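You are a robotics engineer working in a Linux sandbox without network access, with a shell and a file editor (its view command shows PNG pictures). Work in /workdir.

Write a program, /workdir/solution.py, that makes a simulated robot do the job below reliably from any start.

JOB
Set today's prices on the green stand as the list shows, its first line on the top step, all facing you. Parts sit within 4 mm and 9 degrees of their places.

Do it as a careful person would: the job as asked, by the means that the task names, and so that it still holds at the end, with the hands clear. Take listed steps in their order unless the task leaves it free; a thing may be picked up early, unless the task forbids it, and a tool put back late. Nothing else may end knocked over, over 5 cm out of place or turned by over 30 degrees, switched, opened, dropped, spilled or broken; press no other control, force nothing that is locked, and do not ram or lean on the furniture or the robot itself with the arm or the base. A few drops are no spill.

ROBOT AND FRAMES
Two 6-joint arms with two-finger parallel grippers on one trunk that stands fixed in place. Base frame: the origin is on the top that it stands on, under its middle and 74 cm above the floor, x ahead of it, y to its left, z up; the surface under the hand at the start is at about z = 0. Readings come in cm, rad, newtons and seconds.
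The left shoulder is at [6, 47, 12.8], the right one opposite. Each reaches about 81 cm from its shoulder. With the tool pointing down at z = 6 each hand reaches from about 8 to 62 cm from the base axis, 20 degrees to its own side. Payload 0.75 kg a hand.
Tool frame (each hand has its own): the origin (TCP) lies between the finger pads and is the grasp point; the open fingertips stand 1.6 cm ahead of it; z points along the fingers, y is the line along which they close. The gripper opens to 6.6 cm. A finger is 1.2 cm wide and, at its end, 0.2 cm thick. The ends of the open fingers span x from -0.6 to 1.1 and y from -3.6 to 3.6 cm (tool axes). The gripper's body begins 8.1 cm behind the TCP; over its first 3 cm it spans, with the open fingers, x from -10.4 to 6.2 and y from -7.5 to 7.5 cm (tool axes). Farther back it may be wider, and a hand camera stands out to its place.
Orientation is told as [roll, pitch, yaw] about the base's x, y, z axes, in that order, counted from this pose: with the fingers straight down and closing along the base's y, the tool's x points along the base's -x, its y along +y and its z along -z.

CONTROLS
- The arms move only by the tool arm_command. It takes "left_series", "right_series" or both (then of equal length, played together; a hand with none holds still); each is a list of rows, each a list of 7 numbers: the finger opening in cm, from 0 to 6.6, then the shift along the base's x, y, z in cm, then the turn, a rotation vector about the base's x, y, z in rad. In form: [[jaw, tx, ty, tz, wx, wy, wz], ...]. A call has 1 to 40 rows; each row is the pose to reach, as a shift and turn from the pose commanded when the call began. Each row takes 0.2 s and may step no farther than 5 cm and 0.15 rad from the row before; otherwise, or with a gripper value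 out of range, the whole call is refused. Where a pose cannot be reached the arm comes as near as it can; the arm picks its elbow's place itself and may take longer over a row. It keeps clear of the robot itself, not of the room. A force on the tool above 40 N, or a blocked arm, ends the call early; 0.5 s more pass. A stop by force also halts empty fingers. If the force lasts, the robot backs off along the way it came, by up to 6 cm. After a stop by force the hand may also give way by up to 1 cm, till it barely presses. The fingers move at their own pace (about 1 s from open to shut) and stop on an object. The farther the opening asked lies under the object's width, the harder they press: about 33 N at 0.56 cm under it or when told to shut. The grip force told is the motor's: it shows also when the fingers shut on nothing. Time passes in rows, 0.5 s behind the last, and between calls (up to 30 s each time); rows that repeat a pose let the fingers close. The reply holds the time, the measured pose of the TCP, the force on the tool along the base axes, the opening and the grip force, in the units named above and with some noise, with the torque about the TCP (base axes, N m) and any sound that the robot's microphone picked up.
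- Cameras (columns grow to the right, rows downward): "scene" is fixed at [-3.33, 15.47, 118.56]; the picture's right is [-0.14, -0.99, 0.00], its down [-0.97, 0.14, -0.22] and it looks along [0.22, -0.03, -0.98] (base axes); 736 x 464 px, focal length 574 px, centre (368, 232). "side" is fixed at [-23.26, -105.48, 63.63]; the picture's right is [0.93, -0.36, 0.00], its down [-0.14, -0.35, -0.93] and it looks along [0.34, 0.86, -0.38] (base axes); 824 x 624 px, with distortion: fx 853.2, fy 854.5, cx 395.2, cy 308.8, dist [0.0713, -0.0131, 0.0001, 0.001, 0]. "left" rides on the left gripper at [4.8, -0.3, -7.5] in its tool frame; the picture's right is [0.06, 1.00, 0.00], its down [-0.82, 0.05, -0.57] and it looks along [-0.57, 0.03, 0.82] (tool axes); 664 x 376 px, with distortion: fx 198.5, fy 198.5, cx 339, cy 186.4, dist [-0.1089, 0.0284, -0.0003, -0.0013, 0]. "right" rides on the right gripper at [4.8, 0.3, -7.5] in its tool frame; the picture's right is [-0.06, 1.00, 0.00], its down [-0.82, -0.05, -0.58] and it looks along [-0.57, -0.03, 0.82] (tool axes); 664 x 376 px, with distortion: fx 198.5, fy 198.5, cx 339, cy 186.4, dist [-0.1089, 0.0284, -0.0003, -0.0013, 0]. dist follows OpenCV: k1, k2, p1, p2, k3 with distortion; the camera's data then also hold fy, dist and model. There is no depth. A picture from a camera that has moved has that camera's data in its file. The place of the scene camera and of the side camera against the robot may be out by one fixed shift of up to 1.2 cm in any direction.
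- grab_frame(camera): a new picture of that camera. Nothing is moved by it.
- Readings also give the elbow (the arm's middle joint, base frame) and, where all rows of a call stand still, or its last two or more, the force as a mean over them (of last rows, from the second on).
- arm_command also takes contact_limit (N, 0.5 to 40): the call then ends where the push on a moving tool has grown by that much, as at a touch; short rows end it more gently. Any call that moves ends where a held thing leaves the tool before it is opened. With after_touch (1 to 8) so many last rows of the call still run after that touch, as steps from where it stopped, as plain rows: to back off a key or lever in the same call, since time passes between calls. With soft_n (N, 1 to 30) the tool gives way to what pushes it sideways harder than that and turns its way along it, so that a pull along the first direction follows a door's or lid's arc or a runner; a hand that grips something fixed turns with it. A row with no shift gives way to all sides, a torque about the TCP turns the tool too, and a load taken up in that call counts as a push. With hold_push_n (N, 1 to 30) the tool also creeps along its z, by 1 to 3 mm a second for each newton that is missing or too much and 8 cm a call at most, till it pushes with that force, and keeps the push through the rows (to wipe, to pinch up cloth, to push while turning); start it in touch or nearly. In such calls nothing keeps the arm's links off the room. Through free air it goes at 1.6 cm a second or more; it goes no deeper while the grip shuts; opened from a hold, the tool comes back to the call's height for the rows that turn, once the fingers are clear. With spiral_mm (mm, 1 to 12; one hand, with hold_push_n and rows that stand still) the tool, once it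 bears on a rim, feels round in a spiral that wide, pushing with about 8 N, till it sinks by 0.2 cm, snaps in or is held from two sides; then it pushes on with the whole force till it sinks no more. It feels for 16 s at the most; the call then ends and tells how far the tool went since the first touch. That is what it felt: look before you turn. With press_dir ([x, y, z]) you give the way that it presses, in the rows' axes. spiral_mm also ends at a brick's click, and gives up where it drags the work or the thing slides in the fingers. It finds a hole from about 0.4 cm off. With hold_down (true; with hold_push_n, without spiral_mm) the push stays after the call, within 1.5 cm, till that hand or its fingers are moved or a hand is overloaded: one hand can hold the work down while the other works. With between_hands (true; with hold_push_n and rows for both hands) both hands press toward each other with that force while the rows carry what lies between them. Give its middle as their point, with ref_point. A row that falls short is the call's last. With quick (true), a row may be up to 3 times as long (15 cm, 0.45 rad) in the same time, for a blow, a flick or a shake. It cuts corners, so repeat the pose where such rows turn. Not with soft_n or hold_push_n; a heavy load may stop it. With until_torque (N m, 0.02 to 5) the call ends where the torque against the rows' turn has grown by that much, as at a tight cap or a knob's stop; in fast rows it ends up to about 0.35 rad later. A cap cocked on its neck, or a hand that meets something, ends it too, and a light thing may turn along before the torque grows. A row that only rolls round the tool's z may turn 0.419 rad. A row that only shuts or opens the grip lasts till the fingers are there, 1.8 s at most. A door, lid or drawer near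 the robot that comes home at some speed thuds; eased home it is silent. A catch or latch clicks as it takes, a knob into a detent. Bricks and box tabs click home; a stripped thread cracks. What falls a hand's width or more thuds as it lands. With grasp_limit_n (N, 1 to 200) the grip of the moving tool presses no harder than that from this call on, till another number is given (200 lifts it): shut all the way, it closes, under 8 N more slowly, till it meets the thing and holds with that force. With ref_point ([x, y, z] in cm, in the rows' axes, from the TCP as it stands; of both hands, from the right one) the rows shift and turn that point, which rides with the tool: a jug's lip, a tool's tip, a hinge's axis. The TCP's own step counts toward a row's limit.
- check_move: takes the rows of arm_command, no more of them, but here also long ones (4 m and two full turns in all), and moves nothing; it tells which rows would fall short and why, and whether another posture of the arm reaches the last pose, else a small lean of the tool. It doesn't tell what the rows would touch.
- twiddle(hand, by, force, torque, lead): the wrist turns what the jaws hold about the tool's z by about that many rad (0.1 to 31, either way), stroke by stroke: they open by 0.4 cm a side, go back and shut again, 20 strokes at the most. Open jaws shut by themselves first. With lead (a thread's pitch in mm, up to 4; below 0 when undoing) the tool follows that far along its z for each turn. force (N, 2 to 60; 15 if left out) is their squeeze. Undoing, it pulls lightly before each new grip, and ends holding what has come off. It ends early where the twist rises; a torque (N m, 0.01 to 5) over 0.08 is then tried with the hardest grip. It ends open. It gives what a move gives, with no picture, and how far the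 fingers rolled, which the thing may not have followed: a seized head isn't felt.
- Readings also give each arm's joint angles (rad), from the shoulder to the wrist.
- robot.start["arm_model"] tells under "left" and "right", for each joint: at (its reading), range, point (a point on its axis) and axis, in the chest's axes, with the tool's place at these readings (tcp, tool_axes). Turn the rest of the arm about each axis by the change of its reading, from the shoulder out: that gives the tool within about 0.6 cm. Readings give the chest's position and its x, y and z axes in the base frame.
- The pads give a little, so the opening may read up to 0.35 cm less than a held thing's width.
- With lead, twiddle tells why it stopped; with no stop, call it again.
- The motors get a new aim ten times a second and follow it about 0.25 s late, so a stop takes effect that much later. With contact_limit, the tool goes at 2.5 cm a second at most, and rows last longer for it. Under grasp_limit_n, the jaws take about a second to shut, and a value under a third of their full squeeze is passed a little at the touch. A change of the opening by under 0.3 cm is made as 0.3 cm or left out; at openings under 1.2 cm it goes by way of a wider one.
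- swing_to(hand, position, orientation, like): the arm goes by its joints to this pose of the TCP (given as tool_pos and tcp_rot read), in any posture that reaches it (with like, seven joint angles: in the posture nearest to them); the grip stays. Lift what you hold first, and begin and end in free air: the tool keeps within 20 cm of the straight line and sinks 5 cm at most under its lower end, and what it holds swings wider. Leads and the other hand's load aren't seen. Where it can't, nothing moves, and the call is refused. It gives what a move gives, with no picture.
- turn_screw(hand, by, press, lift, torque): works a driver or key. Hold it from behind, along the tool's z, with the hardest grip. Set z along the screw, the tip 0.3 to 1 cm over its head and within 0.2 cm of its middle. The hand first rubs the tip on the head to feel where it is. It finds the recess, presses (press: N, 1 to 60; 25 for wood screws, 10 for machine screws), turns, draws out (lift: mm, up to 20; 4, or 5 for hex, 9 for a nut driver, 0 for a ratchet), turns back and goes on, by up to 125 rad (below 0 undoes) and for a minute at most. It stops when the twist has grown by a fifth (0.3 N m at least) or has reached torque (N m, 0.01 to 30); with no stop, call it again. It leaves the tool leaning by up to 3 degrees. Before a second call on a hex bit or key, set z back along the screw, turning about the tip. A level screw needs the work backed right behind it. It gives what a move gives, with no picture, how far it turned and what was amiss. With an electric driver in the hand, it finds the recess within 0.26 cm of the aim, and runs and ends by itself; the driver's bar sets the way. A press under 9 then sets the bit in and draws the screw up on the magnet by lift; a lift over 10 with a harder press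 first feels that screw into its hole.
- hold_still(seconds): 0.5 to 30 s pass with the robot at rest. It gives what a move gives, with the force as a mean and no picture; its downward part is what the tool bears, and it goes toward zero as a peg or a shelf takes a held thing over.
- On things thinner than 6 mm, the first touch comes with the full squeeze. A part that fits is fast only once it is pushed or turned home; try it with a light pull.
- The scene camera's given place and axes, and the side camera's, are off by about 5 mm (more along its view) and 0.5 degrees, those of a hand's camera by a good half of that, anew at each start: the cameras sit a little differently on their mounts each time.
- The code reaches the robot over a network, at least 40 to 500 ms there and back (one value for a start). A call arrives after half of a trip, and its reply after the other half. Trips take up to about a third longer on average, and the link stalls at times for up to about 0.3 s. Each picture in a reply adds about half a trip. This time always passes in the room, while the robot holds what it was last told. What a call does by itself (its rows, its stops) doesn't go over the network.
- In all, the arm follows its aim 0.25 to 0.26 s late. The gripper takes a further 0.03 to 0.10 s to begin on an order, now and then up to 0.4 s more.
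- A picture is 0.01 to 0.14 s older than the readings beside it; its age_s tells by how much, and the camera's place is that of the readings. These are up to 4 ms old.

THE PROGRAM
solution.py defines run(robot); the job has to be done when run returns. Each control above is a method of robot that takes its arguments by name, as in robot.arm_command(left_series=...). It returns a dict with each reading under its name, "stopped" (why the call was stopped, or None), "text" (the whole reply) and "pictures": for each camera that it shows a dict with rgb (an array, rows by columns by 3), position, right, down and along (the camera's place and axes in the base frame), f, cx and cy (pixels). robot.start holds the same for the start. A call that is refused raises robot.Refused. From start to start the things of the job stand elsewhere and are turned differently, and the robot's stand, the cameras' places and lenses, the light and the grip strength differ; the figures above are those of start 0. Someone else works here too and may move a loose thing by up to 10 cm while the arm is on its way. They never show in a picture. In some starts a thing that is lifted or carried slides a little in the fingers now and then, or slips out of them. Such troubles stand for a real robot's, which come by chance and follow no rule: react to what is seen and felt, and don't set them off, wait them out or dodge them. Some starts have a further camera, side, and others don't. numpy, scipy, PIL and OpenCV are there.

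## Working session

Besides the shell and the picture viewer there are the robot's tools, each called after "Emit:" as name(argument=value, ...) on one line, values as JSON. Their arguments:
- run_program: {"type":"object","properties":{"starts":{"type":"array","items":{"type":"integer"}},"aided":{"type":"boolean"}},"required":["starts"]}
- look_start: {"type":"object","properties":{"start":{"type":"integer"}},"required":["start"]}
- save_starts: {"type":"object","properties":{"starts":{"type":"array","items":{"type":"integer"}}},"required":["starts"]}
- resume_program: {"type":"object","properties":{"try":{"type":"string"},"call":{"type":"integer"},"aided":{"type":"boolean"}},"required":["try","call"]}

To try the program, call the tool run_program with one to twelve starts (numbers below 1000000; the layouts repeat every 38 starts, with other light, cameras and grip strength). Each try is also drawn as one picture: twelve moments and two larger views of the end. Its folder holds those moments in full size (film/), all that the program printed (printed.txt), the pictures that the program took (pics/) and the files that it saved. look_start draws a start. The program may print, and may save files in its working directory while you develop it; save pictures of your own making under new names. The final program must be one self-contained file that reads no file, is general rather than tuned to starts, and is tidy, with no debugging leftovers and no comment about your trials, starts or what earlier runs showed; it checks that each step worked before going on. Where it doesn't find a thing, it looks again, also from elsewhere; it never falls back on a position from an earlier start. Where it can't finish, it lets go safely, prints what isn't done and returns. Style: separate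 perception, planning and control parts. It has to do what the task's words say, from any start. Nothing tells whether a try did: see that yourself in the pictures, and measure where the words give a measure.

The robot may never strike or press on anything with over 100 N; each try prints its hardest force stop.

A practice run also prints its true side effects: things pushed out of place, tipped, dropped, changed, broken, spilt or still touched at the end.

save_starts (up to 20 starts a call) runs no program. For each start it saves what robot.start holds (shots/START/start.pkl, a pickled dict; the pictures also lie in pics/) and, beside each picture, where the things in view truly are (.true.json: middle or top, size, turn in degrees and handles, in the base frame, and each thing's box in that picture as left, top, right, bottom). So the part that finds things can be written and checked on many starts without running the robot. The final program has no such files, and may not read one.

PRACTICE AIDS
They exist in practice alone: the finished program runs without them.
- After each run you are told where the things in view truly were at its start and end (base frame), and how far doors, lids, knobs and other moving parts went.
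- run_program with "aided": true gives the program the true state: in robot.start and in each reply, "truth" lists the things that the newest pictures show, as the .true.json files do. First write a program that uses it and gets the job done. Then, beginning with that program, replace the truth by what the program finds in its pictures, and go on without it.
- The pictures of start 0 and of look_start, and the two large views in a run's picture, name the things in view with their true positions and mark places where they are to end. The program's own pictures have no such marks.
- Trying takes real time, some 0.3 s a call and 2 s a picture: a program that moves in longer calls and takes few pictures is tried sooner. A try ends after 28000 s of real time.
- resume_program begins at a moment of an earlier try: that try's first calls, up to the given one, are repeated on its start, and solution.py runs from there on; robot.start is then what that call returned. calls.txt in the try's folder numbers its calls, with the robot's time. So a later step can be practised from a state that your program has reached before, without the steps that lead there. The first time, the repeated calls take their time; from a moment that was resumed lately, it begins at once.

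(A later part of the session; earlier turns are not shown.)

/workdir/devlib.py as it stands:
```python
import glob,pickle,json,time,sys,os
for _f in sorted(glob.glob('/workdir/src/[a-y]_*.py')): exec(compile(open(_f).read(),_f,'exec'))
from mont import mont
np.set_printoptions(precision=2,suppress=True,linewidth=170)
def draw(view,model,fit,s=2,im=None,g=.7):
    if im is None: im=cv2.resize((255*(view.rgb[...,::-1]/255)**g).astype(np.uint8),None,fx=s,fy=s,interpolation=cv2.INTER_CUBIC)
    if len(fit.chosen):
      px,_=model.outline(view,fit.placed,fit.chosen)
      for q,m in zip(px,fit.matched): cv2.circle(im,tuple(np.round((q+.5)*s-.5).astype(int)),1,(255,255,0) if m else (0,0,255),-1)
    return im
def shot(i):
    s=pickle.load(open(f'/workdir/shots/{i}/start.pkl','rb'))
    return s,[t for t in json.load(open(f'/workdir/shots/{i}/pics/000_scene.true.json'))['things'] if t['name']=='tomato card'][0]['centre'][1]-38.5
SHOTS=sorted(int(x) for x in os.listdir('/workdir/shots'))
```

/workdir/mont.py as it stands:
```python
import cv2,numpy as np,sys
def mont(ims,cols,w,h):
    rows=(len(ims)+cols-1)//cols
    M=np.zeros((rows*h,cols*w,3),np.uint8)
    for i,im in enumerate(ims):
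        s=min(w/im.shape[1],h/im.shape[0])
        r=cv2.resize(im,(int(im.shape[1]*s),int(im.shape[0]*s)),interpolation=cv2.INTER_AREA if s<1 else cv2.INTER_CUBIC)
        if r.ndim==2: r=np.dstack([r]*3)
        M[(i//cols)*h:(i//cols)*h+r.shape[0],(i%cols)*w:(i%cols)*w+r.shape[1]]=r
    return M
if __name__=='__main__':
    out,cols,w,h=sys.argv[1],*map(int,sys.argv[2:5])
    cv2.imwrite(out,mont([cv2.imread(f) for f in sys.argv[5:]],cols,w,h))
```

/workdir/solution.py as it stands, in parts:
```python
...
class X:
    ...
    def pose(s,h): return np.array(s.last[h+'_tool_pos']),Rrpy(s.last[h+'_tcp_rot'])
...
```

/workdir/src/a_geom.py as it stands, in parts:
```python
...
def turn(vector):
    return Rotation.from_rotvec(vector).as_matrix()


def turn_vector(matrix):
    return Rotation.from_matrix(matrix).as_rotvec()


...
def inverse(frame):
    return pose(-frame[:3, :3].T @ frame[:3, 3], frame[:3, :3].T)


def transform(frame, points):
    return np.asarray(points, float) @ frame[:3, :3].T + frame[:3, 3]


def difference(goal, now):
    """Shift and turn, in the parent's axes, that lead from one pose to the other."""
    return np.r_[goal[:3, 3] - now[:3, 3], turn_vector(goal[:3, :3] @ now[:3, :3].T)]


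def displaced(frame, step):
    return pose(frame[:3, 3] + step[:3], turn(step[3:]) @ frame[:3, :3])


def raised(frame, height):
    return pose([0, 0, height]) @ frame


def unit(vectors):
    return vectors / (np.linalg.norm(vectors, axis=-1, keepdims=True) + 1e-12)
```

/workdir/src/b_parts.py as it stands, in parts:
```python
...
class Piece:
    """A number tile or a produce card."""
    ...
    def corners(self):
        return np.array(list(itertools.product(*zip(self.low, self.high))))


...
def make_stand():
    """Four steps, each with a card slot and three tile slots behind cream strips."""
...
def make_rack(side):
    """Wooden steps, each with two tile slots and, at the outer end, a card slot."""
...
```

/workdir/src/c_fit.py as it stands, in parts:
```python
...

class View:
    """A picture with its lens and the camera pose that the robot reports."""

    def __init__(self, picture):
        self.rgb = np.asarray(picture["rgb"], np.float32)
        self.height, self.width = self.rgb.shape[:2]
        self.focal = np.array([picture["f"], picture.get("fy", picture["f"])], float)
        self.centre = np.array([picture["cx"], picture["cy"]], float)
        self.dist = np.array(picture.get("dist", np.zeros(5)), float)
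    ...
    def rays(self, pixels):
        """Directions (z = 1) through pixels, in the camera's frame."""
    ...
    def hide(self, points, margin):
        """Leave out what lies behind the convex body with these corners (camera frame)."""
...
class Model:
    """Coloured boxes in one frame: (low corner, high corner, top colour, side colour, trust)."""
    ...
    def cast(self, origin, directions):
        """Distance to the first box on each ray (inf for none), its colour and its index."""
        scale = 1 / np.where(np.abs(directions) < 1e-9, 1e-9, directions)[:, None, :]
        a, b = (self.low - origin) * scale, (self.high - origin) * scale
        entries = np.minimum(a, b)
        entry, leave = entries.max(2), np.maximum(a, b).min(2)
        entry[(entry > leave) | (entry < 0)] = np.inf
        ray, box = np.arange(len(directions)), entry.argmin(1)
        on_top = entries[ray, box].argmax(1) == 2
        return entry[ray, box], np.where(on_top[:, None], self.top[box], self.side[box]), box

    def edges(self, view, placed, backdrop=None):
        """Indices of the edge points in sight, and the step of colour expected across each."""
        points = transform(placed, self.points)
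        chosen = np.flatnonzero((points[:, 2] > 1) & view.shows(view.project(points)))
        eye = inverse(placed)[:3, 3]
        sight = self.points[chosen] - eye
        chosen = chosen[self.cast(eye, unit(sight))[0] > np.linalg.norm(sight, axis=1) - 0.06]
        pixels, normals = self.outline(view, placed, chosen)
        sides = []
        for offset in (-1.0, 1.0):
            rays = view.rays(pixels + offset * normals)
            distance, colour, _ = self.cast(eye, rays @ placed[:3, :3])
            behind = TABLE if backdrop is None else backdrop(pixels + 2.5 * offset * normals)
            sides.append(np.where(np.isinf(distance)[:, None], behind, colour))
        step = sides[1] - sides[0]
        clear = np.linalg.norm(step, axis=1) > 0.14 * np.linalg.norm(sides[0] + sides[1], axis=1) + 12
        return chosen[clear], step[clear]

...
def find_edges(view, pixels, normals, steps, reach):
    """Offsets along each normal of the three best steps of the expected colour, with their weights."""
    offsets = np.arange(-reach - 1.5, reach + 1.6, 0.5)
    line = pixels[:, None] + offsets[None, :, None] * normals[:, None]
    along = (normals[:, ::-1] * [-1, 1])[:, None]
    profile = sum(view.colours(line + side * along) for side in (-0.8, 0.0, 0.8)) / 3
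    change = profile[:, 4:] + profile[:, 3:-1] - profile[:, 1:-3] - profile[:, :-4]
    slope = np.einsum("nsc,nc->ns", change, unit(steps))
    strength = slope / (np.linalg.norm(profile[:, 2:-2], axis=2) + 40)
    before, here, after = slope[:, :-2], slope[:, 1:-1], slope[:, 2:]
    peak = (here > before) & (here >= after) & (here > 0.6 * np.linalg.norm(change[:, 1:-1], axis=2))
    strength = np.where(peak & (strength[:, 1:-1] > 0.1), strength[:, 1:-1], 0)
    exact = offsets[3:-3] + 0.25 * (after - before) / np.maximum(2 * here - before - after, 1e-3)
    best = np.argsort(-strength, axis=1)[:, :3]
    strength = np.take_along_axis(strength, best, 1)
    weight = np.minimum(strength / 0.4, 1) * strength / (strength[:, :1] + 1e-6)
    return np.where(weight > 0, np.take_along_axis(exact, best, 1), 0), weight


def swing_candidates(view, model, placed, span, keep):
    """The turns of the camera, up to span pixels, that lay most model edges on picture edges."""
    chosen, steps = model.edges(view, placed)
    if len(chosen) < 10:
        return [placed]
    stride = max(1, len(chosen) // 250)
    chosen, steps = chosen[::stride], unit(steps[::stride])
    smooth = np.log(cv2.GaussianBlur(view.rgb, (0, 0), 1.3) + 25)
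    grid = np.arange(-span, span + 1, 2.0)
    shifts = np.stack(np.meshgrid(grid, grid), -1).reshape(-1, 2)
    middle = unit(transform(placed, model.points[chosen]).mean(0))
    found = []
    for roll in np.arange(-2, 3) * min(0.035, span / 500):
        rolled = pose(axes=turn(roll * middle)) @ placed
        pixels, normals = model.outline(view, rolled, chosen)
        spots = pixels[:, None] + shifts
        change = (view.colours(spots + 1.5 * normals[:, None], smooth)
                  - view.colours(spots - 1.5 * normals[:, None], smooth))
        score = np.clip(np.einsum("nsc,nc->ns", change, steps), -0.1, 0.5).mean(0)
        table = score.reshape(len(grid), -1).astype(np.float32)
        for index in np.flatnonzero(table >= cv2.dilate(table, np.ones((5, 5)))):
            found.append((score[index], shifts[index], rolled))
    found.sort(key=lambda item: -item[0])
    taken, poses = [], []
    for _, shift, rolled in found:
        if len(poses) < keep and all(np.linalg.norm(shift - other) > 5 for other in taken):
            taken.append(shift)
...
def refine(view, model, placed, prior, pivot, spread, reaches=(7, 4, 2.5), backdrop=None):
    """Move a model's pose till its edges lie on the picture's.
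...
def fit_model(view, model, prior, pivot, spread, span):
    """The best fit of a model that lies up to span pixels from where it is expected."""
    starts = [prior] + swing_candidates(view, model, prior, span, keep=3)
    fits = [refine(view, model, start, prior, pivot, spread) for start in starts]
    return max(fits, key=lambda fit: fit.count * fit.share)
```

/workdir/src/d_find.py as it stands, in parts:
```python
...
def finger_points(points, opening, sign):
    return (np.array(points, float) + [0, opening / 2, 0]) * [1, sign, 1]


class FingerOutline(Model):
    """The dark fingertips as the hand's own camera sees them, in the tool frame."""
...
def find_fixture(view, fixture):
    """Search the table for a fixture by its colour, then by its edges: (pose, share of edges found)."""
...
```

```bash
cd /workdir; cat > src/g_arm.py <<'E'

# =============================================================================
# Control: one arm, moved by its own readings
# =============================================================================

class Trouble(Exception):
    """A step did not work."""


class Chain:
    """The arm's kinematics."""

    TURNING = [0, 1, 3, 4, 5, 6]

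    def __init__(self, start, side):
        model = start["arm_model"][side]
        chest = np.array(start["chest position"], float)
        self.rest = np.array(model["at"])[self.TURNING]
        self.points = np.array(model["point"])[self.TURNING] + chest
        self.axes = unit(np.array(model["axis"])[self.TURNING])
        self.tool = pose(model["tcp"] + chest, turn(turn_vector(np.array(model["tool_axes"]).T)))
        self.shoulder = self.points[1]
        self.wrist = transform(inverse(self.tool), self.points[4])

    def forward(self, joints):
        """The tool's pose, and how it shifts and turns with each joint."""
        frame, points, axes = np.eye(4), [], []
        for point, axis, angle in zip(self.points, self.axes, joints - self.rest):
            points.append(transform(frame, point))
            axes.append(frame[:3, :3] @ axis)
            rotation = turn(axis * angle)
            frame = frame @ pose(point - rotation @ point, rotation)
        tool = frame @ self.tool
        return tool, np.hstack([np.cross(axes, tool[:3, 3] - points), axes]).T

    def solve(self, goal, joints):
        for _ in range(6):
            tool, jacobian = self.forward(joints)
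            step = np.linalg.solve(jacobian.T @ jacobian + 1e-3 * np.eye(6), jacobian.T @ difference(goal, tool))
            joints = joints + step / max(1, np.abs(step).max() / 0.4)
        return joints

    def stretch(self, tool):
        """Distance from the shoulder to the wrist with the tool at this pose."""
        return np.linalg.norm(transform(tool, self.wrist) - self.shoulder)


class Friction:
    """Tracks how far each joint's command must lead before the joint follows.

    lead is the command's place within the joint's dead band and play is half that band's width;
    a small Kalman filter per joint corrects both whenever a joint is seen to slide or to stick.
    """

    def __init__(self):
        self.play = np.array([4.0, 15.0, 7.0, 8.0, 5.0, 4.0]) * 1e-3
        self.lead = np.zeros(6)
        self.cover = np.zeros((6, 2, 2))
        self.travelled(np.zeros((1, 6)))

    def travelled(self, steps):
        """A long move was made, by these joint steps."""
        for step in steps:
            self.lead = np.clip(self.lead + step, -self.play, self.play)
        self.cover[:, 0, 1] = self.cover[:, 1, 0] = 0
        self.cover[:, 0, 0] = (0.35 * self.play) ** 2
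        self.cover[:, 1, 1] = np.minimum(self.cover[:, 1, 1] + (0.15 * self.play) ** 2, (0.25 * self.play) ** 2)

    def slack(self, wanted):
        """What to add to the command before each joint starts to turn the wanted way."""
        way = np.sign(wanted)
        doubt = np.sqrt(np.maximum(self.cover[:, 0, 0] + self.cover[:, 1, 1] - 2 * way * self.cover[:, 0, 1], 0))
        return way * np.maximum(self.play - way * self.lead - 0.5 * doubt, 0)

    def nudged(self, ordered, wanted, moved):
        self.lead += ordered - moved
        for joint, way in enumerate(np.sign(wanted)):
            surplus = way * self.lead[joint] - self.play[joint]
            slid = way * moved[joint] > 5e-4
            if way == 0 or not (slid or surplus > 0):
                continue
            row = np.array([way, -1.0])
            cover = self.cover[joint] + np.diag([5e-4, 3e-4]) ** 2
            gain = cover @ row / (row @ cover @ row + 7e-4 ** 2)
            self.lead[joint] -= gain[0] * surplus
            self.play[joint] = np.clip(self.play[joint] - gain[1] * surplus, 1e-3, 0.04)
            self.cover[joint] = cover - np.outer(gain, row @ cover)


class Arm:
    """Turns poses and small corrections into rows for the robot."""

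    def __init__(self, robot, side):
        self.robot, self.side = robot, side
        self.chain = Chain(robot.start, side)
        self.friction = Friction()
        self.note(robot.start)
        self.jaw = min(self.opening, WIDE_OPEN)

    def note(self, reply):
        angles = reply[self.side + "_tcp_rot"]
        self.reading = pose(reply[self.side + "_tool_pos"], Rotation.from_euler("xyz", angles).as_matrix() @ DOWN)
        self.joints = np.array(reply[self.side + "_joint angles"])[Chain.TURNING]
        self.opening = reply[self.side + "_gripper_width"]
        self.force = np.array(reply[self.side + "_wrist_force"])
        self.stopped = reply["stopped"]

    def commanded(self):
        return self.chain.forward(self.joints + self.friction.lead)[0]

    def play(self, origin, poses, **options):
        rows = [[float(self.jaw)] + difference(goal, origin).tolist() for goal in poses]
        self.note(self.robot.arm_command(**{self.side + "_series": rows}, **options))

    def travel(self, waypoints, pace=3.0):
        """Go through the waypoints in straight lines that start and end gently. False if stopped."""
        here = origin = self.commanded()
        poses = []
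        for goal in waypoints:
            step = difference(goal, here)
            count = int(np.ceil(1.5 * max(np.linalg.norm(step[:3]) / pace, np.linalg.norm(step[3:]) / 0.14, 1)))
            shares = np.arange(1, count + 1) / count
            poses += [displaced(here, step * share * share * (3 - 2 * share)) for share in shares]
            here = goal
        poses.append(here)
        for first in range(0, len(poses), 40):
            part = poses[first:first + 40]
            joints = [self.joints + self.friction.lead]
            for goal in part:
                joints.append(self.chain.solve(goal, joints[-1]))
            self.play(origin, part)
            self.friction.travelled(np.diff(joints, axis=0))
            if self.stopped:
                return False
            origin = part[-1]
        return True

    def nudge(self, step, point, tolerance, pace=0.6, free=True):
        """Shift and turn a point of the tool by a little, taking up each joint's slack first.

        Joints that would have to reverse are spared where the tolerance allows. Without free, the
        tool may meet something, so nothing is learnt from a joint that does not follow.
        """
        tool, jacobian = self.chain.forward(self.joints)
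        jacobian[:3] += np.cross(jacobian[3:].T, tool[:3, :3] @ point).T
        scaled, aim = jacobian / tolerance[:, None], step / tolerance
        options = []
        for used in itertools.product((1.0, 0.0), repeat=6):
            columns = scaled * used
            wanted = np.linalg.solve(columns.T @ columns + 4 * np.eye(6), columns.T @ aim)
            scatter = (4e-4 * np.array(used) + 0.08 * np.abs(self.friction.slack(wanted))) * scaled
            options.append((np.sum((scaled @ wanted - aim) ** 2) + np.sum(scatter ** 2), wanted))
        wanted = min(options[:-1], key=lambda option: option[0])[1]
        slack = self.friction.slack(wanted)
        count = int(np.ceil(max(np.linalg.norm(step[:3]) / pace, np.abs(wanted).max() / 0.05)))
        shares = np.minimum(np.arange(count + 3) / count, 1)
        before, command = self.joints, self.joints + self.friction.lead
        self.play(self.commanded(), [self.chain.forward(command + slack + share * wanted)[0] for share in shares])
        if free and np.abs(wanted).max() > 0.06:
            self.friction.travelled([slack + wanted])
        else:
            self.friction.nudged(slack + wanted, wanted * free, self.joints - before)
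        dev("nudge", side=self.side, wanted=wanted, slack=slack, moved=self.joints - before, play=self.friction.play.copy(), q=before, free=free)  # DEV

    def grip(self, jaw, rows=3):
        self.jaw = jaw
        here = np.eye(4)
        self.play(here, [here] * rows)

E
cat > src/f_plan.py <<'E'

# =============================================================================
# Planning
# =============================================================================

DOWN = np.diag([-1.0, 1.0, -1.0])
OUTWARD = {"left": 1, "right": -1}
WIDE_OPEN, AJAR = 6.6, 2.4
GRIP_DEPTH = 0.7
COMFORTABLE_STRETCH = 56.5
CLEARANCE = 2.5


def working_axes(side, lean=0.0):
    """Fingers down and closing along x, the camera on the arm's own side, leaning away from it."""
    outward = OUTWARD[side]
    return turn([-outward * lean, 0, 0]) @ turn([0, 0, -outward * np.pi / 2]) @ DOWN


def rest_pose(side):
    return pose([25, 52 * OUTWARD[side], 27], working_axes(side))


def grasp_pose(side, piece, lean):
    """The tool in the piece's frame: the fingertips pinch its faces, a card's nearer to the camera."""
    axes = working_axes(side, lean)
    pinch = np.array([0, OUTWARD[side] * 0.3 * (piece.width - TILE_WIDTH), PIECE_HEIGHT - 1.9 + 0.5 * lean])
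    return pose(pinch - axes @ [0.3, 0, 1.2], axes)


def skyline(fixtures, first, last, margin):
    """Height of the highest thing near the straight way between two points."""
    way = np.linspace(first[:3], last[:3], 40)
    top = 0.0
    for fixture in fixtures:
        model = fixture.model()
        local = transform(inverse(fixture.pose), way)[:, None, :2]
        near = np.all((local > model.low[:, :2] - margin) & (local < model.high[:, :2] + margin), axis=2).any(0)
        top = max([top, *model.high[near, 2]])
    return top


def carrying_height(fixtures, piece, first, last):
    """How high a piece's foot has to be carried between two points."""
    return skyline(fixtures, first, last, np.array([2.5, piece.width / 2 + 2.5])) + CLEARANCE


def choose_lean(chain, side, piece, target, height):
    """The least lean of the hand with which the arm holds the piece over its target."""
    over = target.seat()
    over[2, 3] = height
    for lean in np.radians(np.arange(0, 46, 3)):
        if chain.stretch(over @ grasp_pose(side, piece, lean)) < COMFORTABLE_STRETCH:
            break
    return lean

E
cat > src/h_hand.py <<'E'

# =============================================================================
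# Control: one hand, steered by its camera
# =============================================================================

GRASP_TOLERANCE = np.array([0.15, 0.3, 0.25, 0.035, 0.025, 0.025])
HOVER_GAP = 0.45


class Hand:
    """An arm with its camera. Its poses are true ones: the readings, corrected by what was seen."""

    def __init__(self, robot, side):
        self.robot, self.side = robot, side
        self.arm = Arm(robot, side)
        self.stated_mount = self.mount = None
        self.errors = []
        self.piece = self.hold = None

    def picture(self):
        return View(self.robot.grab_frame(camera=self.side)["pictures"][self.side])

    def calibrate(self):
        """Find where the camera sits against the fingertips."""
        for shift in ([0, 0, 0], [-3, 4, 0], [0, 8, 3]):
            if any(shift):
                self.arm.travel([pose(np.multiply(shift, [1, OUTWARD[self.side], 1])) @ rest_pose(self.side)])
            view = self.picture()
            self.stated_mount = inverse(self.arm.reading) @ view.pose
            fit = fit_model(view, FingerOutline(self.arm.opening), inverse(self.stated_mount), np.zeros(3),
                            [0.4, 0.4, 0.4, 0.005, 0.005, 0.005], 20)
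            dev("calib", side=self.side, share=fit.share, off=difference(self.stated_mount @ fit.placed, np.eye(4)))  # DEV
            if fit.share > 0.7:
                self.mount = inverse(fit.placed)
                return
        raise Trouble(f"the {self.side} camera does not show its fingers clearly")

    def error_near(self, tool):
        """The reading's error as last seen near this pose, and how near that was."""
        if not self.errors:
            return np.zeros(6), np.inf
        apart = [np.linalg.norm(difference(tool, seen) * [1, 1, 1, 20, 20, 20]) for seen, _ in self.errors]
        best = np.argmin(apart + 0.02 * np.arange(len(apart), 0, -1))
        return self.errors[best][1], apart[best]

    def tool(self):
        return displaced(self.arm.reading, self.error_near(self.arm.reading)[0])

    def travel(self, waypoints, pace=3.0):
        if not self.arm.travel([displaced(goal, -self.error_near(goal)[0]) for goal in waypoints], pace):
            raise Trouble(f"the {self.side} arm was stopped: {self.arm.stopped}")

    def hide_fingers(self, view):
        view.hidden[:] = 0
        for sign, hull in itertools.product((-1, 1), FINGER_HULLS):
            opening = max(self.arm.opening, PIECE_THICKNESS)
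            view.hide(transform(inverse(self.mount), finger_points(hull, opening, sign)), 2)

    def look(self, fixture):
        """Take a picture and find the tool's pose against a fixture, and a held piece's in the tool."""
        model = fixture.model()
        for wide in (False, True):
            view = self.picture()
            self.hide_fingers(view)
            if self.piece:
                view.hide(transform(inverse(self.mount) @ self.hold, self.piece.corners()), 3)
            reading = view.pose @ inverse(self.stated_mount)
            error, apart = self.error_near(reading)
            expected = displaced(reading, error)
            span = 44 if wide or apart > 25 else 24 if apart > 4 else 8
            fit = fit_model(view, model, inverse(expected @ self.mount) @ fixture.pose,
                            transform(inverse(fixture.pose), expected[:3, 3]),
                            np.array([1, 1, 1, 0.06, 0.06, 0.06]) * span / 24, span)
            tool = fixture.pose @ inverse(self.mount @ fit.placed)
            dev("look", side=self.side, name=fixture.name, model=model, fit=fit, tool=tool, jump=difference(tool, expected), error=difference(tool, reading), mount=self.mount, opening=self.arm.opening, span=span)  # DEV
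            if fit.count >= 60 and fit.share >= 0.55:
                break
        else:
            raise Trouble(f"the {self.side} camera does not find the {fixture.name}")
        self.errors.append((reading, difference(tool, reading)))
        view.pose = tool @ self.mount
        if self.piece:
            self.hide_fingers(view)
            held = find_held_piece(view, self.piece, inverse(self.mount) @ self.hold, model, fit.placed)
            self.hold = self.mount @ held.placed
        return tool, view

    def steer(self, fixture, goal, tolerance, tries):
        """Bring the tool, or the foot of the piece that it holds, to a pose. Gives the error left."""
        for attempt in range(tries + 1):
            tool, _ = self.look(fixture)
            point = self.hold if self.piece else np.eye(4)
            error = difference(goal, tool @ point)
            dev("steer", error=error, tolerance=tolerance, at=tool @ point, held=bool(self.piece))  # DEV
            if attempt == tries or np.all(np.abs(error) < tolerance * (1 + 0.1 * attempt)):
                return error
            self.arm.nudge(error, point[:3, 3], tolerance)

    def pick(self, slot, lean, fixtures):
        piece = slot.piece
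        grasp = slot.seat() @ grasp_pose(self.side, piece, lean)
        self.arm.jaw = AJAR
        here = self.tool()
        height = skyline(fixtures, here[:3, 3], grasp[:3, 3], 6.0) + 2 + CLEARANCE
        self.travel([raised(here, max(height - here[2, 3], 0)), raised(grasp, height - grasp[2, 3])], 4.5)
        self.steer(slot.fixture, raised(grasp, 3.4), 2 * GRASP_TOLERANCE, 3)
        self.steer(slot.fixture, grasp, GRASP_TOLERANCE, 4)
        self.arm.grip(0.0, 4)
        tool, _ = self.look(slot.fixture)
        dev("gripped", opening=self.arm.opening)  # DEV
        self.piece, self.hold, slot.piece = piece, inverse(tool) @ slot.seat(), None
        self.arm.nudge(np.array([0, 0, 2.2, 0, 0, 0]), self.hold[:3, 3], GRASP_TOLERANCE)
        self.steer(slot.fixture, raised(slot.seat(), 2.2), GRASP_TOLERANCE, 0)

    def place(self, slot, fixtures):
        piece, seat = self.piece, slot.seat()
        here = self.tool() @ self.hold
        height = carrying_height(fixtures, piece, here[:3, 3], seat[:3, 3])
        self.travel([raised(foot, height - foot[2, 3]) @ inverse(self.hold) for foot in (here, seat)])
        tolerance = np.array([0.06, 0.08, 0.2, 0.025, 0.025, 0.25 / piece.width * 0.4])
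        self.steer(slot.fixture, raised(seat, height - seat[2, 3]), np.array([0.6, 0.5, 2, 0.06, 0.06, 0.06]), 2)
        self.steer(slot.fixture, raised(seat, slot.depth + 1.6), 4 * tolerance, 2)
        self.steer(slot.fixture, raised(seat, slot.depth + HOVER_GAP), tolerance, 8)
        for depth in (0.4, slot.depth, slot.depth + 0.3):
            error = self.steer(slot.fixture, raised(seat, slot.depth - depth), tolerance, 0)
            self.arm.nudge(error * [0, 0, 1, 0, 0, 0], self.hold[:3, 3], tolerance, pace=0.3, free=False)
            dev("force", force=self.arm.force)  # DEV
        self.steer(slot.fixture, seat, tolerance, 0)
        self.arm.grip(AJAR)
        self.piece, slot.piece, slot.trust = None, piece, 0.0
        self.look(slot.fixture)
        self.arm.nudge(np.array([0, 0, 4.0, 0, 0, 0]), np.zeros(3), GRASP_TOLERANCE, pace=1.0)
        self.look(slot.fixture)

E
cat > src/e_read.py <<'E'

def find_held_piece(view, piece, expected, scenery, scenery_placed):
    def backdrop(pixels):
        distance, colour, _ = scenery.cast(inverse(scenery_placed)[:3, 3], view.rays(pixels) @ scenery_placed[:3, :3])
        return np.where(np.isinf(distance)[:, None], TABLE, colour)
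    model = Model([piece.box()], 0.2)
    fit = refine(view, model, expected, expected, np.array([0, 0, 4.0]), [0.1, 0.15, 0.15, 0.05, 0.03, 0.02], (5, 3, 2), backdrop)
    dev("held", model=model, fit=fit, jump=difference(inverse(expected) @ fit.placed, np.eye(4)))  # DEV
    return fit

E
cat > src/z_dev.py <<'E'

import pickle as _pk, traceback as _tb, time as _tm
_LOG = []
def dev(kind, **data):
    for k, v in list(data.items()):
        if isinstance(v, Model): data[k] = {a: getattr(v, a) for a in ("low", "high", "top", "side", "trust") if hasattr(v, a)}
        elif isinstance(v, (Fit, Piece)): data[k] = {a: b for a, b in vars(v).items() if a != "obs"}
    _LOG.append((kind, data))
class _Proxy:
    def __init__(s, r): s.r = r; s.start = r.start; s.Refused = r.Refused
    def __getattr__(s, name):
        def call(**k):
            r = getattr(s.r, name)(**k)
            c = dict(r); c["pictures"] = {n: {a: b for a, b in p.items() if a != "rgb"} for n, p in r.get("pictures", {}).items()}
            _LOG.append((name, dict(args=k, reply=c))); return r
        return call
_run = run
def run(robot):
    t = _tm.process_time()
    _LOG.append(("start", dict(reply={k: v for k, v in robot.start.items() if k != "pictures"})))
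    try: _run(_Proxy(robot))
    except Exception: print(_tb.format_exc()[-900:])
    _pk.dump(_LOG, open("log.pkl", "wb")); print("cpu", round(_tm.process_time() - t))
E
cat > src/i_job.py <<'E'

def run(robot):
    hands = {side: Hand(robot, side) for side in OUTWARD}
    for side, hand in hands.items():
        hand.arm.travel([raised(hand.arm.reading, 3), rest_pose(side)], 4.5)
        hand.calibrate()
    stand, racks = make_stand(), {side: make_rack(side) for side in OUTWARD}
    fixtures = [stand, *racks.values()]
    COL={'left':[None,(230,100,25),(200,30,25)],'right':[None,(70,160,35),(80,30,110),(220,170,20)]}
    for side, rack in racks.items():
        for slot in rack.slots:
            slot.piece = Piece(4) if slot.width == 4 else COL[side][slot.row] and Piece(8, COL[side][slot.row])
    view = View(robot.grab_frame(camera="scene")["pictures"]["scene"])
    for fixture in fixtures:
        fixture.pose, share = find_fixture(view, fixture)
    hand = hands["left"]
    hand.arm.travel([pose([22, 40, 38], turn([0, -0.82, 0]) @ DOWN)], 4.5); hand.picture()
    hand.arm.travel([rest_pose("left")], 4.5)
    for side, hand in hands.items():
        for x, z in ((-7, 17), (-7.5, 13), (-1, 15)):
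            hand.travel([racks[side].slots[0].seat() @ pose([x, -1.5 * OUTWARD[side], z], working_axes(side))], 4.5)
            hand.look(racks[side])
        hand.travel([raised(hand.tool(), 5), rest_pose(side)], 4.5)
    L, R = "left", "right"
    moves = [(R,1,2,0,0),(L,2,1,0,2),(L,0,0,0,1),(R,0,1,0,3),(L,1,0,1,3),(R,2,1,1,1),(R,3,1,1,2),(L,1,2,1,0),
             (R,2,2,2,0),(R,1,0,2,1),(L,0,1,2,2),(R,3,0,2,3),(R,0,0,3,2),(R,2,0,3,3),(L,1,1,3,1),(L,2,2,3,0)]
    last = None
    for side, r, c, row, col in moves:
        hand, source, target = hands[side], racks[side].slots[3 * r + c], stand.slots[4 * row + col]
        if last not in (None, hand):
            last.travel([raised(last.tool(), 4), rest_pose(last.side)], 4.5)
        last = hand
        piece, source.piece = source.piece, None
        height = carrying_height(fixtures, piece, source.seat()[:3, 3], target.seat()[:3, 3])
        source.piece = piece
        lean = choose_lean(hand.arm.chain, side, piece, target, height)
        dev("move", side=side, src=(r, c), dst=(row, col), lean=np.degrees(lean), height=height, seat=target.seat(), stand=stand.pose)
        hand.pick(source, lean, fixtures)
        hand.place(target, fixtures)
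    last.travel([raised(last.tool(), 4), rest_pose(last.side)], 4.5)
    robot.grab_frame(camera="scene")
E
echo 'cat src/[a-z]_*.py > solution.py' > mkdev.sh; sh mkdev.sh; echo "def dev(*a,**k): pass" >> devlib.py; cat /tmp/bash_jobs.1000/bed90eabf878/std*
```

```text
(no output)
```

```bash
cd /workdir; sleep 100; cat /tmp/bash_jobs.1000/bed90eabf878/std*; top -bn1 | head -10 | tail -4; cat > t12.py <<'E'
from devlib import *
import cProfile,pstats
s,sh=shot(0);v=View(s['pictures']['scene'])
cProfile.run('print(find_fixture(v,make_stand()))','/tmp/p');pstats.Stats('/tmp/p').sort_stats('tottime').print_stats(5)
E
OMP_NUM_THREADS=1 OPENBLAS_NUM_THREADS=1 python3 t12.py | grep -v '^$' | cut -c1-150
```

```text
10 [1.94 0.96 1.41 0.83 2.17 0.75]
12 [1.61 0.96 1.07 0.86 2.06 0.91]
15 [2.46 0.97 2.5  0.9  2.38 0.9 ]
16 [2.09 0.96 1.79 0.91 2.12 0.93]
30 [2.23 0.84 1.75 0.89 2.35 0.84]
scene 0 40 [0.84 0.87 0.88 0.89] [] 2.4559244384684553 8.09599494934082
scene 2 40 [0.81 0.81 0.83 0.83] [] 2.4994226280579164 8.096349716186523
scene 4 40 [0.75 0.77 0.81 0.84] [] 2.3756423148981307 8.096433162689209
side 0 31 [0.67 0.74 0.75 0.76] [0.8  0.82 0.83 0.83] 2.9952789572203535 7.796947479248047
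side 2 27 [0.6  0.62 0.66 0.68] [0.71 0.75 0.76 0.77] 2.7159088827390327 7.797276973724365
side 4 26 [0.58 0.62 0.64 0.64] [0.85 0.85 0.88 0.89] 2.4659748107539796 7.797640323638916
  PID USER      PR  NI    VIRT    RES    SHR S  %CPU  %MEM     TIME+ COMMAND
  444 root      20   0   21980  16268   5548 S   4.9   0.4   0:12.41 python3.13
    1 root      10 -10   64672  12712   9976 S   0.0   0.3   0:09.71 process_a+
    2 root      20   0       0      0      0 S   0.0   0.0   0:00.00 kthreadd
(array([[ 1.  , -0.  ,  0.  , 24.65],
       [ 0.  ,  1.  ,  0.  ,  3.97],
       [ 0.  ,  0.  ,  1.  ,  0.  ],
       [ 0.  ,  0.  ,  0.  ,  1.  ]]), 0.8896051571313457)
Sat Jan  2 23:59:38 2027    /tmp/p
         232094 function calls (232074 primitive calls) in 4.589 seconds
   Ordered by: internal time
   List reduced from 253 to 5 due to restriction <5>
   ncalls  tottime  percall  cumtime  percall filename:lineno(function)
     5752    1.945    0.000    1.945    0.000 {method 'reduce' of 'numpy.ufunc' objects}
      312    0.794    0.003    2.612    0.008 /workdir/src/c_fit.py:85(cast)
     4396    0.454    0.000    0.506    0.000 /workdir/src/c_fit.py:19(project)
      380    0.159    0.000    0.159    0.000 {remap}
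      844    0.103    0.000    0.104    0.000 /workdir/src/a_geom.py:33(transform)
```

```bash
cd /workdir; python3 - <<'E'
import re
p='src/c_fit.py';s=open(p).read()
a=s.index("        scale = 1 / np.where");b=s.index("    def edges(self, view")
s=s[:a]+'''        scales = 1 / np.where(np.abs(directions) < 1e-9, 1e-9, directions).astype(np.float32)
        entry, leave = -np.inf, np.inf
        for scale, low, high in zip(scales.T, np.float32(self.low - origin).T, np.float32(self.high - origin).T):
            a, b = np.outer(scale, low), np.outer(scale, high)
            crossing = np.minimum(a, b)
            entry, leave = np.maximum(entry, crossing), np.minimum(leave, np.maximum(a, b))
        entry[(entry > leave) | (entry < 0)] = np.inf
        ray, box = np.arange(len(directions)), entry.argmin(1)
        on_top = crossing[ray, box] == entry[ray, box]
        return entry[ray, box], np.where(on_top[:, None], self.top[box], self.side[box]), box

'''+s[b:]
open(p,'w').write(s)
p='src/i_job.py';s=open(p).read()
s=s.replace("((-7, 17), (-7.5, 13), (-1, 15))","((5, 22), (-7, 17), (-7.5, 13), (-1, 15))");open(p,'w').write(s)
p='src/h_hand.py';s=open(p).read()
s=s.replace("span = 44 if wide or apart > 25","span = 56 if wide or apart > 25");open(p,'w').write(s)
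E
python3 t12.py | grep seconds; sh mkdev.sh
```

```text
         241454 function calls (241434 primitive calls) in 2.199 seconds
```

Emit:
run_program(starts=[0], aided=true)

```text
start 0: the program ran to its end; ended at 61 s after 34 calls; force stops 0; side effects: none; picture: runs/005_start0/film.png
truly, at the start (base frame, cm): tomato card middle [26.2, 38.5, 5.7], turned -90.0 degrees; number one tile middle [21.0, 31.5, 4.5], turned -90.0 degrees; number two tile middle [15.8, -16.5, 3.3], turned -90.0 degrees; number five tile middle [21.0, 26.5, 4.5], turned -90.0 degrees; aubergine card middle [26.2, -28.5, 5.7], turned -90.0 degrees; number one tile middle [21.0, -16.5, 4.5], turned -90.0 degrees; number four tile middle [15.8, 31.5, 3.3], turned -90.0 degrees; number zero tile middle [15.8, 26.5, 3.3], turned -90.0 degrees; carrot card middle [21.0, 38.5, 4.5], turned -90.0 degrees; number zero tile middle [15.8, -21.5, 3.3], turned -90.0 degrees; number seven tile middle [31.4, -21.5, 6.9], turned -90.0 degrees; number five tile middle [26.2, -16.5, 5.7], turned -90.0 degrees; lime card middle [21.0, -28.5, 4.5], turned -90.0 degrees; number zero tile middle [26.2, -21.5, 5.7], turned -90.0 degrees; number eight tile middle [26.2, 31.5, 5.7], turned -90.0 degrees; number zero tile middle [31.4, -16.5, 6.9], turned -90.0 degrees
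truly, at the end (base frame, cm): tomato card middle [26.2, 38.5, 5.7], turned -90.0 degrees; number one tile middle [21.0, 31.5, 4.5], turned -90.0 degrees; number two tile middle [15.8, -16.5, 3.3], turned -90.0 degrees; number five tile middle [21.0, 26.5, 4.5], turned -90.0 degrees; aubergine card middle [26.2, -28.5, 5.7], turned -90.0 degrees; number one tile middle [21.0, -16.5, 4.5], turned -90.0 degrees; number four tile middle [15.8, 31.5, 3.3], turned -90.0 degrees; number zero tile middle [15.8, 26.5, 3.3], turned -90.0 degrees; carrot card middle [21.0, 38.5, 4.5], turned -90.0 degrees; number zero tile middle [15.8, -21.5, 3.3], turned -90.0 degrees; number seven tile middle [31.4, -21.5, 6.9], turned -90.0 degrees; number five tile middle [26.2, -16.5, 5.7], turned -90.0 degrees; lime card middle [21.0, -28.5, 4.5], turned -90.0 degrees; number zero tile middle [26.2, -21.5, 5.7], turned -90.0 degrees; number eight tile middle [26.2, 31.5, 5.7], turned -90.0 degrees; number zero tile middle [31.4, -16.5, 6.9], turned -90.0 degrees
Traceback (most recent call last):
  File "solution.py", line 891, in run
    try: _run(_Proxy(robot))
         ~~~~^^^^^^^^^^^^^^^
  File "solution.py", line 867, in run
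    hand.pick(source, lean, fixtures)
    ~~~~~~~~~^^^^^^^^^^^^^^^^^^^^^^^^
  File "solution.py", line 802, in pick
    self.steer(slot.fixture, grasp, GRASP_TOLERANCE, 4)
    ~~~~~~~~~~^^^^^^^^^^^^^^^^^^^^^^^^^^^^^^^^^^^^^^^^^
  File "solution.py", line 786, in steer
    tool, _ = self.look(fixture)
              ~~~~~~~~~^^^^^^^^^
  File "solution.py", line 774, in look
    raise Trouble(f"the {self.side} camera does not find the {fixture.name}")
<run_path>.Trouble: the right camera does not find the right rack

cpu 8
```

```bash
cd /workdir; cat > lg.py <<'E'
"""usage: lg.py RUN [from to kinds]  -> prints log;  lg.py RUN pic i j k -> v/a.png overlays for log entries"""
from devlib import *
def load(run):
    d=glob.glob(f'/workdir/runs/*{run}')[0];L=pickle.load(open(d+'/log.pkl','rb'))
    files=[f for f in sorted(glob.glob(d+'/pics/*.png'),key=lambda f:int(os.path.basename(f).split('_')[0])) if not os.path.basename(f).startswith('000')]
    n=0;cur=None
    for k,e in L:
        if k=='grab_frame':
            cur=dict(e['reply']['pictures'][e['args']['camera']]);cur['file']=files[n] if n<len(files) else None;n+=1
        e['pic']=cur
    return L
def getview(e):
    p=dict(e['pic']);p['rgb']=cv2.imread(p['file'])[...,::-1];return View(p)
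def getmodel(e,sp=.4):
    m=e['model'];return Model(list(zip(m['low'],m['high'],m['top'],m['side'],m['trust'])),sp)
def getfit(e): f=e['fit'];return Fit(f['placed'],f['chosen'],f['matched'],f['covariance'])
def f6(v): return '[%5.2f %5.2f %5.2f |%5.1f %5.1f %5.1f]'%(*v[:3],*np.degrees(v[3:]))
def mi(v): return ' '.join('%d'%round(x*1000) for x in v)
def line(k,e):
    if k=='look': return f"{e['side'][0]} {e['name'][:7]} n{e['fit']['count']} {e['fit']['share']:.2f} jump{f6(e['jump'])} sp{e['span']}"
    if k=='held': return f"n{e['fit']['count']} {e['fit']['share']:.2f} jump{f6(e['jump'])}"
    if k=='steer': return f6(e['error'])
    if k=='nudge': return f"w {mi(e['wanted'])} | m {mi(e['moved'])} | s {mi(e['slack'])} | p {mi(e['play'])}"
    if k=='arm_command': return e['reply']['stopped'] or ([l for l in e['reply']['text'].split('\n') if 'sound' in l or 'heard' in l] or None)
    if k in('grab_frame','start'): return None
    return ' '.join(f'{a}={np.round(b,2) if isinstance(b,(float,np.ndarray)) else b}' for a,b in e.items() if a!='pic' and np.ndim(b)<2 and not isinstance(b,dict))
if __name__=='__main__':
    L=load(sys.argv[1]);a=sys.argv[2:]
    if a and a[0] in('pic','zoom','raw'):
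        ims=[]
        for i in map(int,a[1:]):
            k,e=L[i];v=getview(e);s=2 if a[0]=='pic' else 4
            im=draw(v,getmodel(e,.2 if k=='held' else .4),getfit(e),s) if 'fit' in e and a[0]!='raw' else draw(v,None,Fit(None),s)
            ims.append(im[:480,340:1000] if s==2 else im[0:1080,1140:1560])
        cv2.imwrite('/workdir/v/a.png',mont(ims,min(3,len(ims)),660,480) if s==2 else mont(ims,len(ims),280,720))
    else:
        for i,(k,e) in list(enumerate(L))[int(a[0]) if a else 0:int(a[1]) if len(a)>1 else None]:
            if len(a)>2 and k not in a[2:]: continue
            t=line(k,e)
            if t: print(i,k,t)
E
python3 lg.py 005_start0
```

```text
3 calib side=left share=0.94 off=[ 0.1   0.13  0.43  0.   -0.    0.  ]
6 calib side=right share=1.0 off=[ 0.11 -0.06 -0.23  0.    0.   -0.  ]
13 look l left ra n300 0.86 jump[-0.52 -1.28  0.13 | -3.2   0.5  -0.7] sp56
16 look l left ra n360 0.93 jump[-0.54  0.04 -0.07 |  0.7   1.1   0.4] sp24
19 look l left ra n267 0.95 jump[ 0.06  0.02 -0.01 |  0.1   0.0   0.3] sp8
22 look l left ra n279 0.89 jump[ 0.24 -0.03 -0.01 | -0.7  -1.1  -0.1] sp24
26 look r right r n429 0.81 jump[ 0.31 -2.05  0.39 |  1.9   3.9   0.1] sp56
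29 look r right r n407 0.86 jump[-0.06 -0.38 -0.04 | -1.7   0.1  -0.5] sp24
32 look r right r n284 0.87 jump[ 0.05 -0.01  0.01 | -0.0  -0.1  -0.3] sp8
35 look r right r n329 0.86 jump[ 0.04  0.16 -0.08 |  0.7  -0.2  -0.2] sp24
37 move side=right src=(1, 2) dst=(0, 0) lean=21.0 height=10.0
40 look r right r n246 0.61 jump[ 0.14  0.37 -0.07 |  1.5  -1.8  -1.0] sp24
41 steer [ 0.07 -0.26 -3.08 | -0.9   2.6   0.9]
43 nudge w -32 72 57 40 -67 -79 | m -24 61 65 34 -76 -63 | s -7 0 0 0 0 -7 | p 4 15 7 8 5 4
45 look r right r n225 0.58 jump[ 0.16  0.04  0.05 | -0.1   0.2  -0.2] sp8
46 steer [ 0.04  0.18 -0.06 |  0.1   0.3   0.7]
48 look r right r n228 0.58 jump[-0.00  0.00  0.00 | -0.0  -0.0  -0.0] sp8
49 steer [ 0.04  0.18 -3.47 |  0.2   0.3   0.7]
51 nudge w -1 77 77 39 -141 -67 | m -7 81 75 41 -142 -70 | s 0 0 0 0 0 0 | p 4 15 7 8 5 4
53 look r right r n181 0.52 jump[ 0.12 -0.02 -0.05 | -0.2  -0.1  -0.5] sp8
55 look r right r n179 0.52 jump[ 0.12 -0.02 -0.05 | -0.2  -0.1  -0.5] sp56
```

```bash
cd /workdir; python3 lg.py 005_start0 pic 40 45 53
```

```text
(no output)
```

View /workdir/v/a.png

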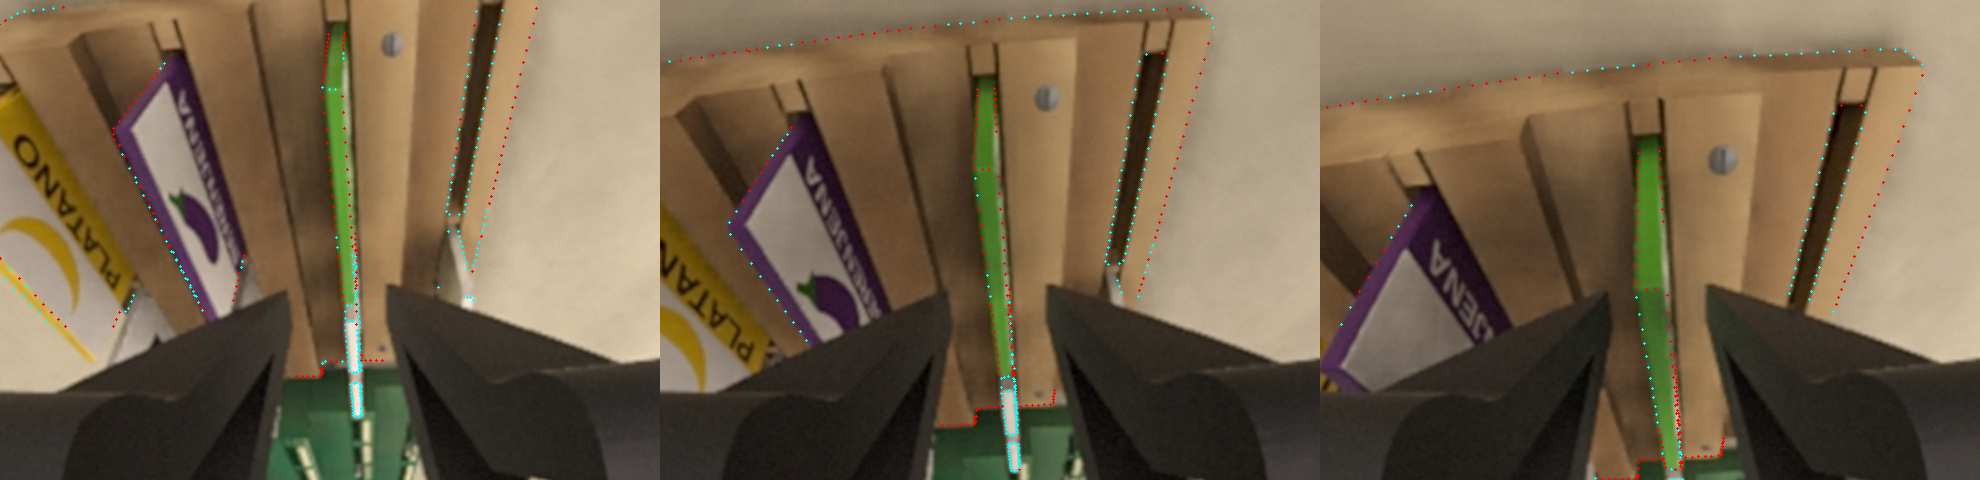

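```bash
cd /workdir; python3 - <<'E'
p='src/c_fit.py';s=open(p).read()
a=s.index("    change = profile[:, 4:]");b=s.index("def swing_candidates")
s=s[:a]+'''    slope = np.linalg.norm(profile[:, 4:] + profile[:, 3:-1] - profile[:, 1:-3] - profile[:, :-4], axis=2)
    tints = tint(profile)
    change = tints[:, 6:] - tints[:, :-6]
    strength = np.einsum("nsc,nc->ns", change, unit(steps))
    before, here, after = slope[:, :-2], slope[:, 1:-1], slope[:, 2:]
    peak = (here > before) & (here >= after) & (here > 10)
    strength = np.where(peak & (strength > np.maximum(0.55 * np.linalg.norm(change, axis=2), 0.06)), strength, 0)
    exact = offsets[3:-3] + 0.25 * (after - before) / np.maximum(2 * here - before - after, 1e-3)
    best = np.argsort(-strength, axis=1)[:, :3]
    strength = np.take_along_axis(strength, best, 1)
    weight = np.minimum(strength / 0.25, 1) * strength / (strength[:, :1] + 1e-6)
    return np.where(weight > 0, np.take_along_axis(exact, best, 1), 0), weight


'''+s[b:]
s=s.replace('''        step = sides[1] - sides[0]
        clear = np.linalg.norm(step, axis=1) > 0.14 * np.linalg.norm(sides[0] + sides[1], axis=1) + 12
''','''        step = tint(sides[1]) - tint(sides[0])
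        clear = np.linalg.norm(step, axis=1) > 0.24
''')
s=s.replace('''class View:''','''def tint(colours):
    """Colours on a scale where a change of hue counts more than one of brightness."""
    logs = np.log(np.asarray(colours, np.float32) + 15)
    return logs - 0.65 / 3 * (logs[..., :1] + logs[..., 1:2] + logs[..., 2:])


class View:''')
s=s.replace("smooth = np.log(cv2.GaussianBlur(view.rgb, (0, 0), 1.3) + 25)","smooth = tint(cv2.GaussianBlur(view.rgb, (0, 0), 1.3))").replace("-0.1, 0.5).mean(0)","-0.05, 0.25).mean(0)")
open(p,'w').write(s)
E
cat > refit.py <<'E'
from lg import *
L=load(sys.argv[1])
for i,(k,e) in enumerate(L):
    if k=='look':
        v=getview(e);M=getmodel(e);P=e['fit']['placed']
        for sign, hull in itertools.product((-1, 1), FINGER_HULLS): v.hide(transform(inverse(e['mount']), finger_points(hull, max(.5,e['opening']), sign)), 2)
        f=fit_model(v,M,P,inverse(e['mount']@P)[:3,3],[1,1,1,.06,.06,.06],24)
        print(i,e['fit']['count'],round(e['fit']['share'],2),f.count,round(f.share,2),f6(difference(inverse(e['mount']@f.placed),inverse(e['mount']@P))),f6(np.sqrt(np.diag(f.covariance))))
E
python3 refit.py 005_start0; sed -i 's/fit.share >= 0.55/fit.share >= 0.45/' src/h_hand.py; sh mkdev.sh
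```

```text
13 300 0.86 268 0.89 [-0.02  0.01 -0.01 | -0.0  -0.0  -0.0] [ 0.08  0.07  0.05 |  0.2   0.3   0.1]
16 360 0.93 318 0.95 [-0.02  0.01 -0.01 | -0.0  -0.1  -0.0] [ 0.03  0.05  0.04 |  0.2   0.1   0.1]
19 267 0.95 226 0.97 [-0.01  0.01 -0.00 | -0.0  -0.0  -0.0] [ 0.03  0.04  0.04 |  0.2   0.1   0.1]
22 279 0.89 235 0.92 [-0.02 -0.01  0.02 |  0.0  -0.0   0.0] [ 0.03  0.04  0.03 |  0.2   0.2   0.1]
26 429 0.81 398 0.85 [-0.02 -0.01  0.00 |  0.0  -0.1   0.0] [ 0.04  0.05  0.02 |  0.2   0.1   0.1]
29 407 0.86 374 0.93 [-0.00 -0.00 -0.01 | -0.0  -0.0   0.0] [ 0.02  0.04  0.04 |  0.1   0.1   0.1]
32 284 0.87 248 0.94 [-0.00  0.01 -0.01 | -0.0  -0.0  -0.0] [ 0.02  0.03  0.03 |  0.2   0.1   0.1]
35 329 0.86 290 0.93 [-0.01  0.00 -0.01 | -0.0  -0.0   0.0] [ 0.02  0.03  0.03 |  0.2   0.1   0.1]
40 246 0.61 286 0.76 [ 0.10 -0.02  0.05 | -0.1   0.3   0.2] [ 0.02  0.02  0.01 |  0.1   0.1   0.1]
45 225 0.58 295 0.8 [-0.00  0.00  0.01 | -0.0   0.0  -0.0] [ 0.01  0.01  0.01 |  0.1   0.1   0.0]
48 228 0.58 295 0.8 [ 0.00  0.00  0.01 | -0.0   0.0  -0.0] [ 0.01  0.01  0.01 |  0.1   0.1   0.0]
53 181 0.52 221 0.67 [-0.00  0.00  0.01 |  0.0   0.0  -0.0] [ 0.01  0.01  0.01 |  0.1   0.1   0.0]
55 179 0.52 221 0.68 [-0.00  0.00  0.01 |  0.0   0.0  -0.0] [ 0.01  0.01  0.01 |  0.1   0.1   0.0]
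```

Emit:
run_program(starts=[0], aided=true)

```text
start 0: the program ran to its end; ended at 830 s after 629 calls; force stops 0; side effects: none; picture: runs/006_start0/film.png
truly, at the start (base frame, cm): tomato card middle [26.2, 38.5, 5.7], turned -90.0 degrees; number one tile middle [21.0, 31.5, 4.5], turned -90.0 degrees; number two tile middle [15.8, -16.5, 3.3], turned -90.0 degrees; number five tile middle [21.0, 26.5, 4.5], turned -90.0 degrees; aubergine card middle [26.2, -28.5, 5.7], turned -90.0 degrees; number one tile middle [21.0, -16.5, 4.5], turned -90.0 degrees; number four tile middle [15.8, 31.5, 3.3], turned -90.0 degrees; number zero tile middle [15.8, 26.5, 3.3], turned -90.0 degrees; carrot card middle [21.0, 38.5, 4.5], turned -90.0 degrees; number zero tile middle [15.8, -21.5, 3.3], turned -90.0 degrees; number seven tile middle [31.4, -21.5, 6.9], turned -90.0 degrees; number five tile middle [26.2, -16.5, 5.7], turned -90.0 degrees; lime card middle [21.0, -28.5, 4.5], turned -90.0 degrees; number zero tile middle [26.2, -21.5, 5.7], turned -90.0 degrees; number eight tile middle [26.2, 31.5, 5.7], turned -90.0 degrees; number zero tile middle [31.4, -16.5, 6.9], turned -90.0 degrees
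truly, at the end (base frame, cm): tomato card middle [31.8, 13.6, 10.0], turned -90.0 degrees; number one tile middle [31.8, 5.5, 10.0], turned -91.0 degrees; number two tile middle [31.8, -0.1, 10.0], turned -89.0 degrees; number five tile middle [21.4, -5.3, 5.6], turned -90.0 degrees; aubergine card middle [26.6, 13.4, 7.8], turned -90.0 degrees; number one tile middle [26.5, 5.4, 7.8], turned -90.0 degrees; number four tile middle [26.6, -0.2, 7.8], turned -90.0 degrees; number zero tile middle [16.2, 5.5, 3.4], turned -90.0 degrees; carrot card middle [21.4, 13.6, 5.6], turned -90.0 degrees; number zero tile middle [16.2, -5.2, 3.4], turned -90.0 degrees; number seven tile middle [21.6, -0.5, 6.0], turned -90.0 degrees; number five tile middle [31.8, -5.3, 10.0], turned -90.0 degrees; lime card middle [16.2, 13.4, 3.4], turned -90.0 degrees; number zero tile middle [21.3, 5.5, 5.6], turned -90.0 degrees; number eight tile middle [16.2, -0.1, 3.4], turned -90.0 degrees; number zero tile middle [26.4, -5.3, 7.8], turned -90.0 degrees
cpu 40
```

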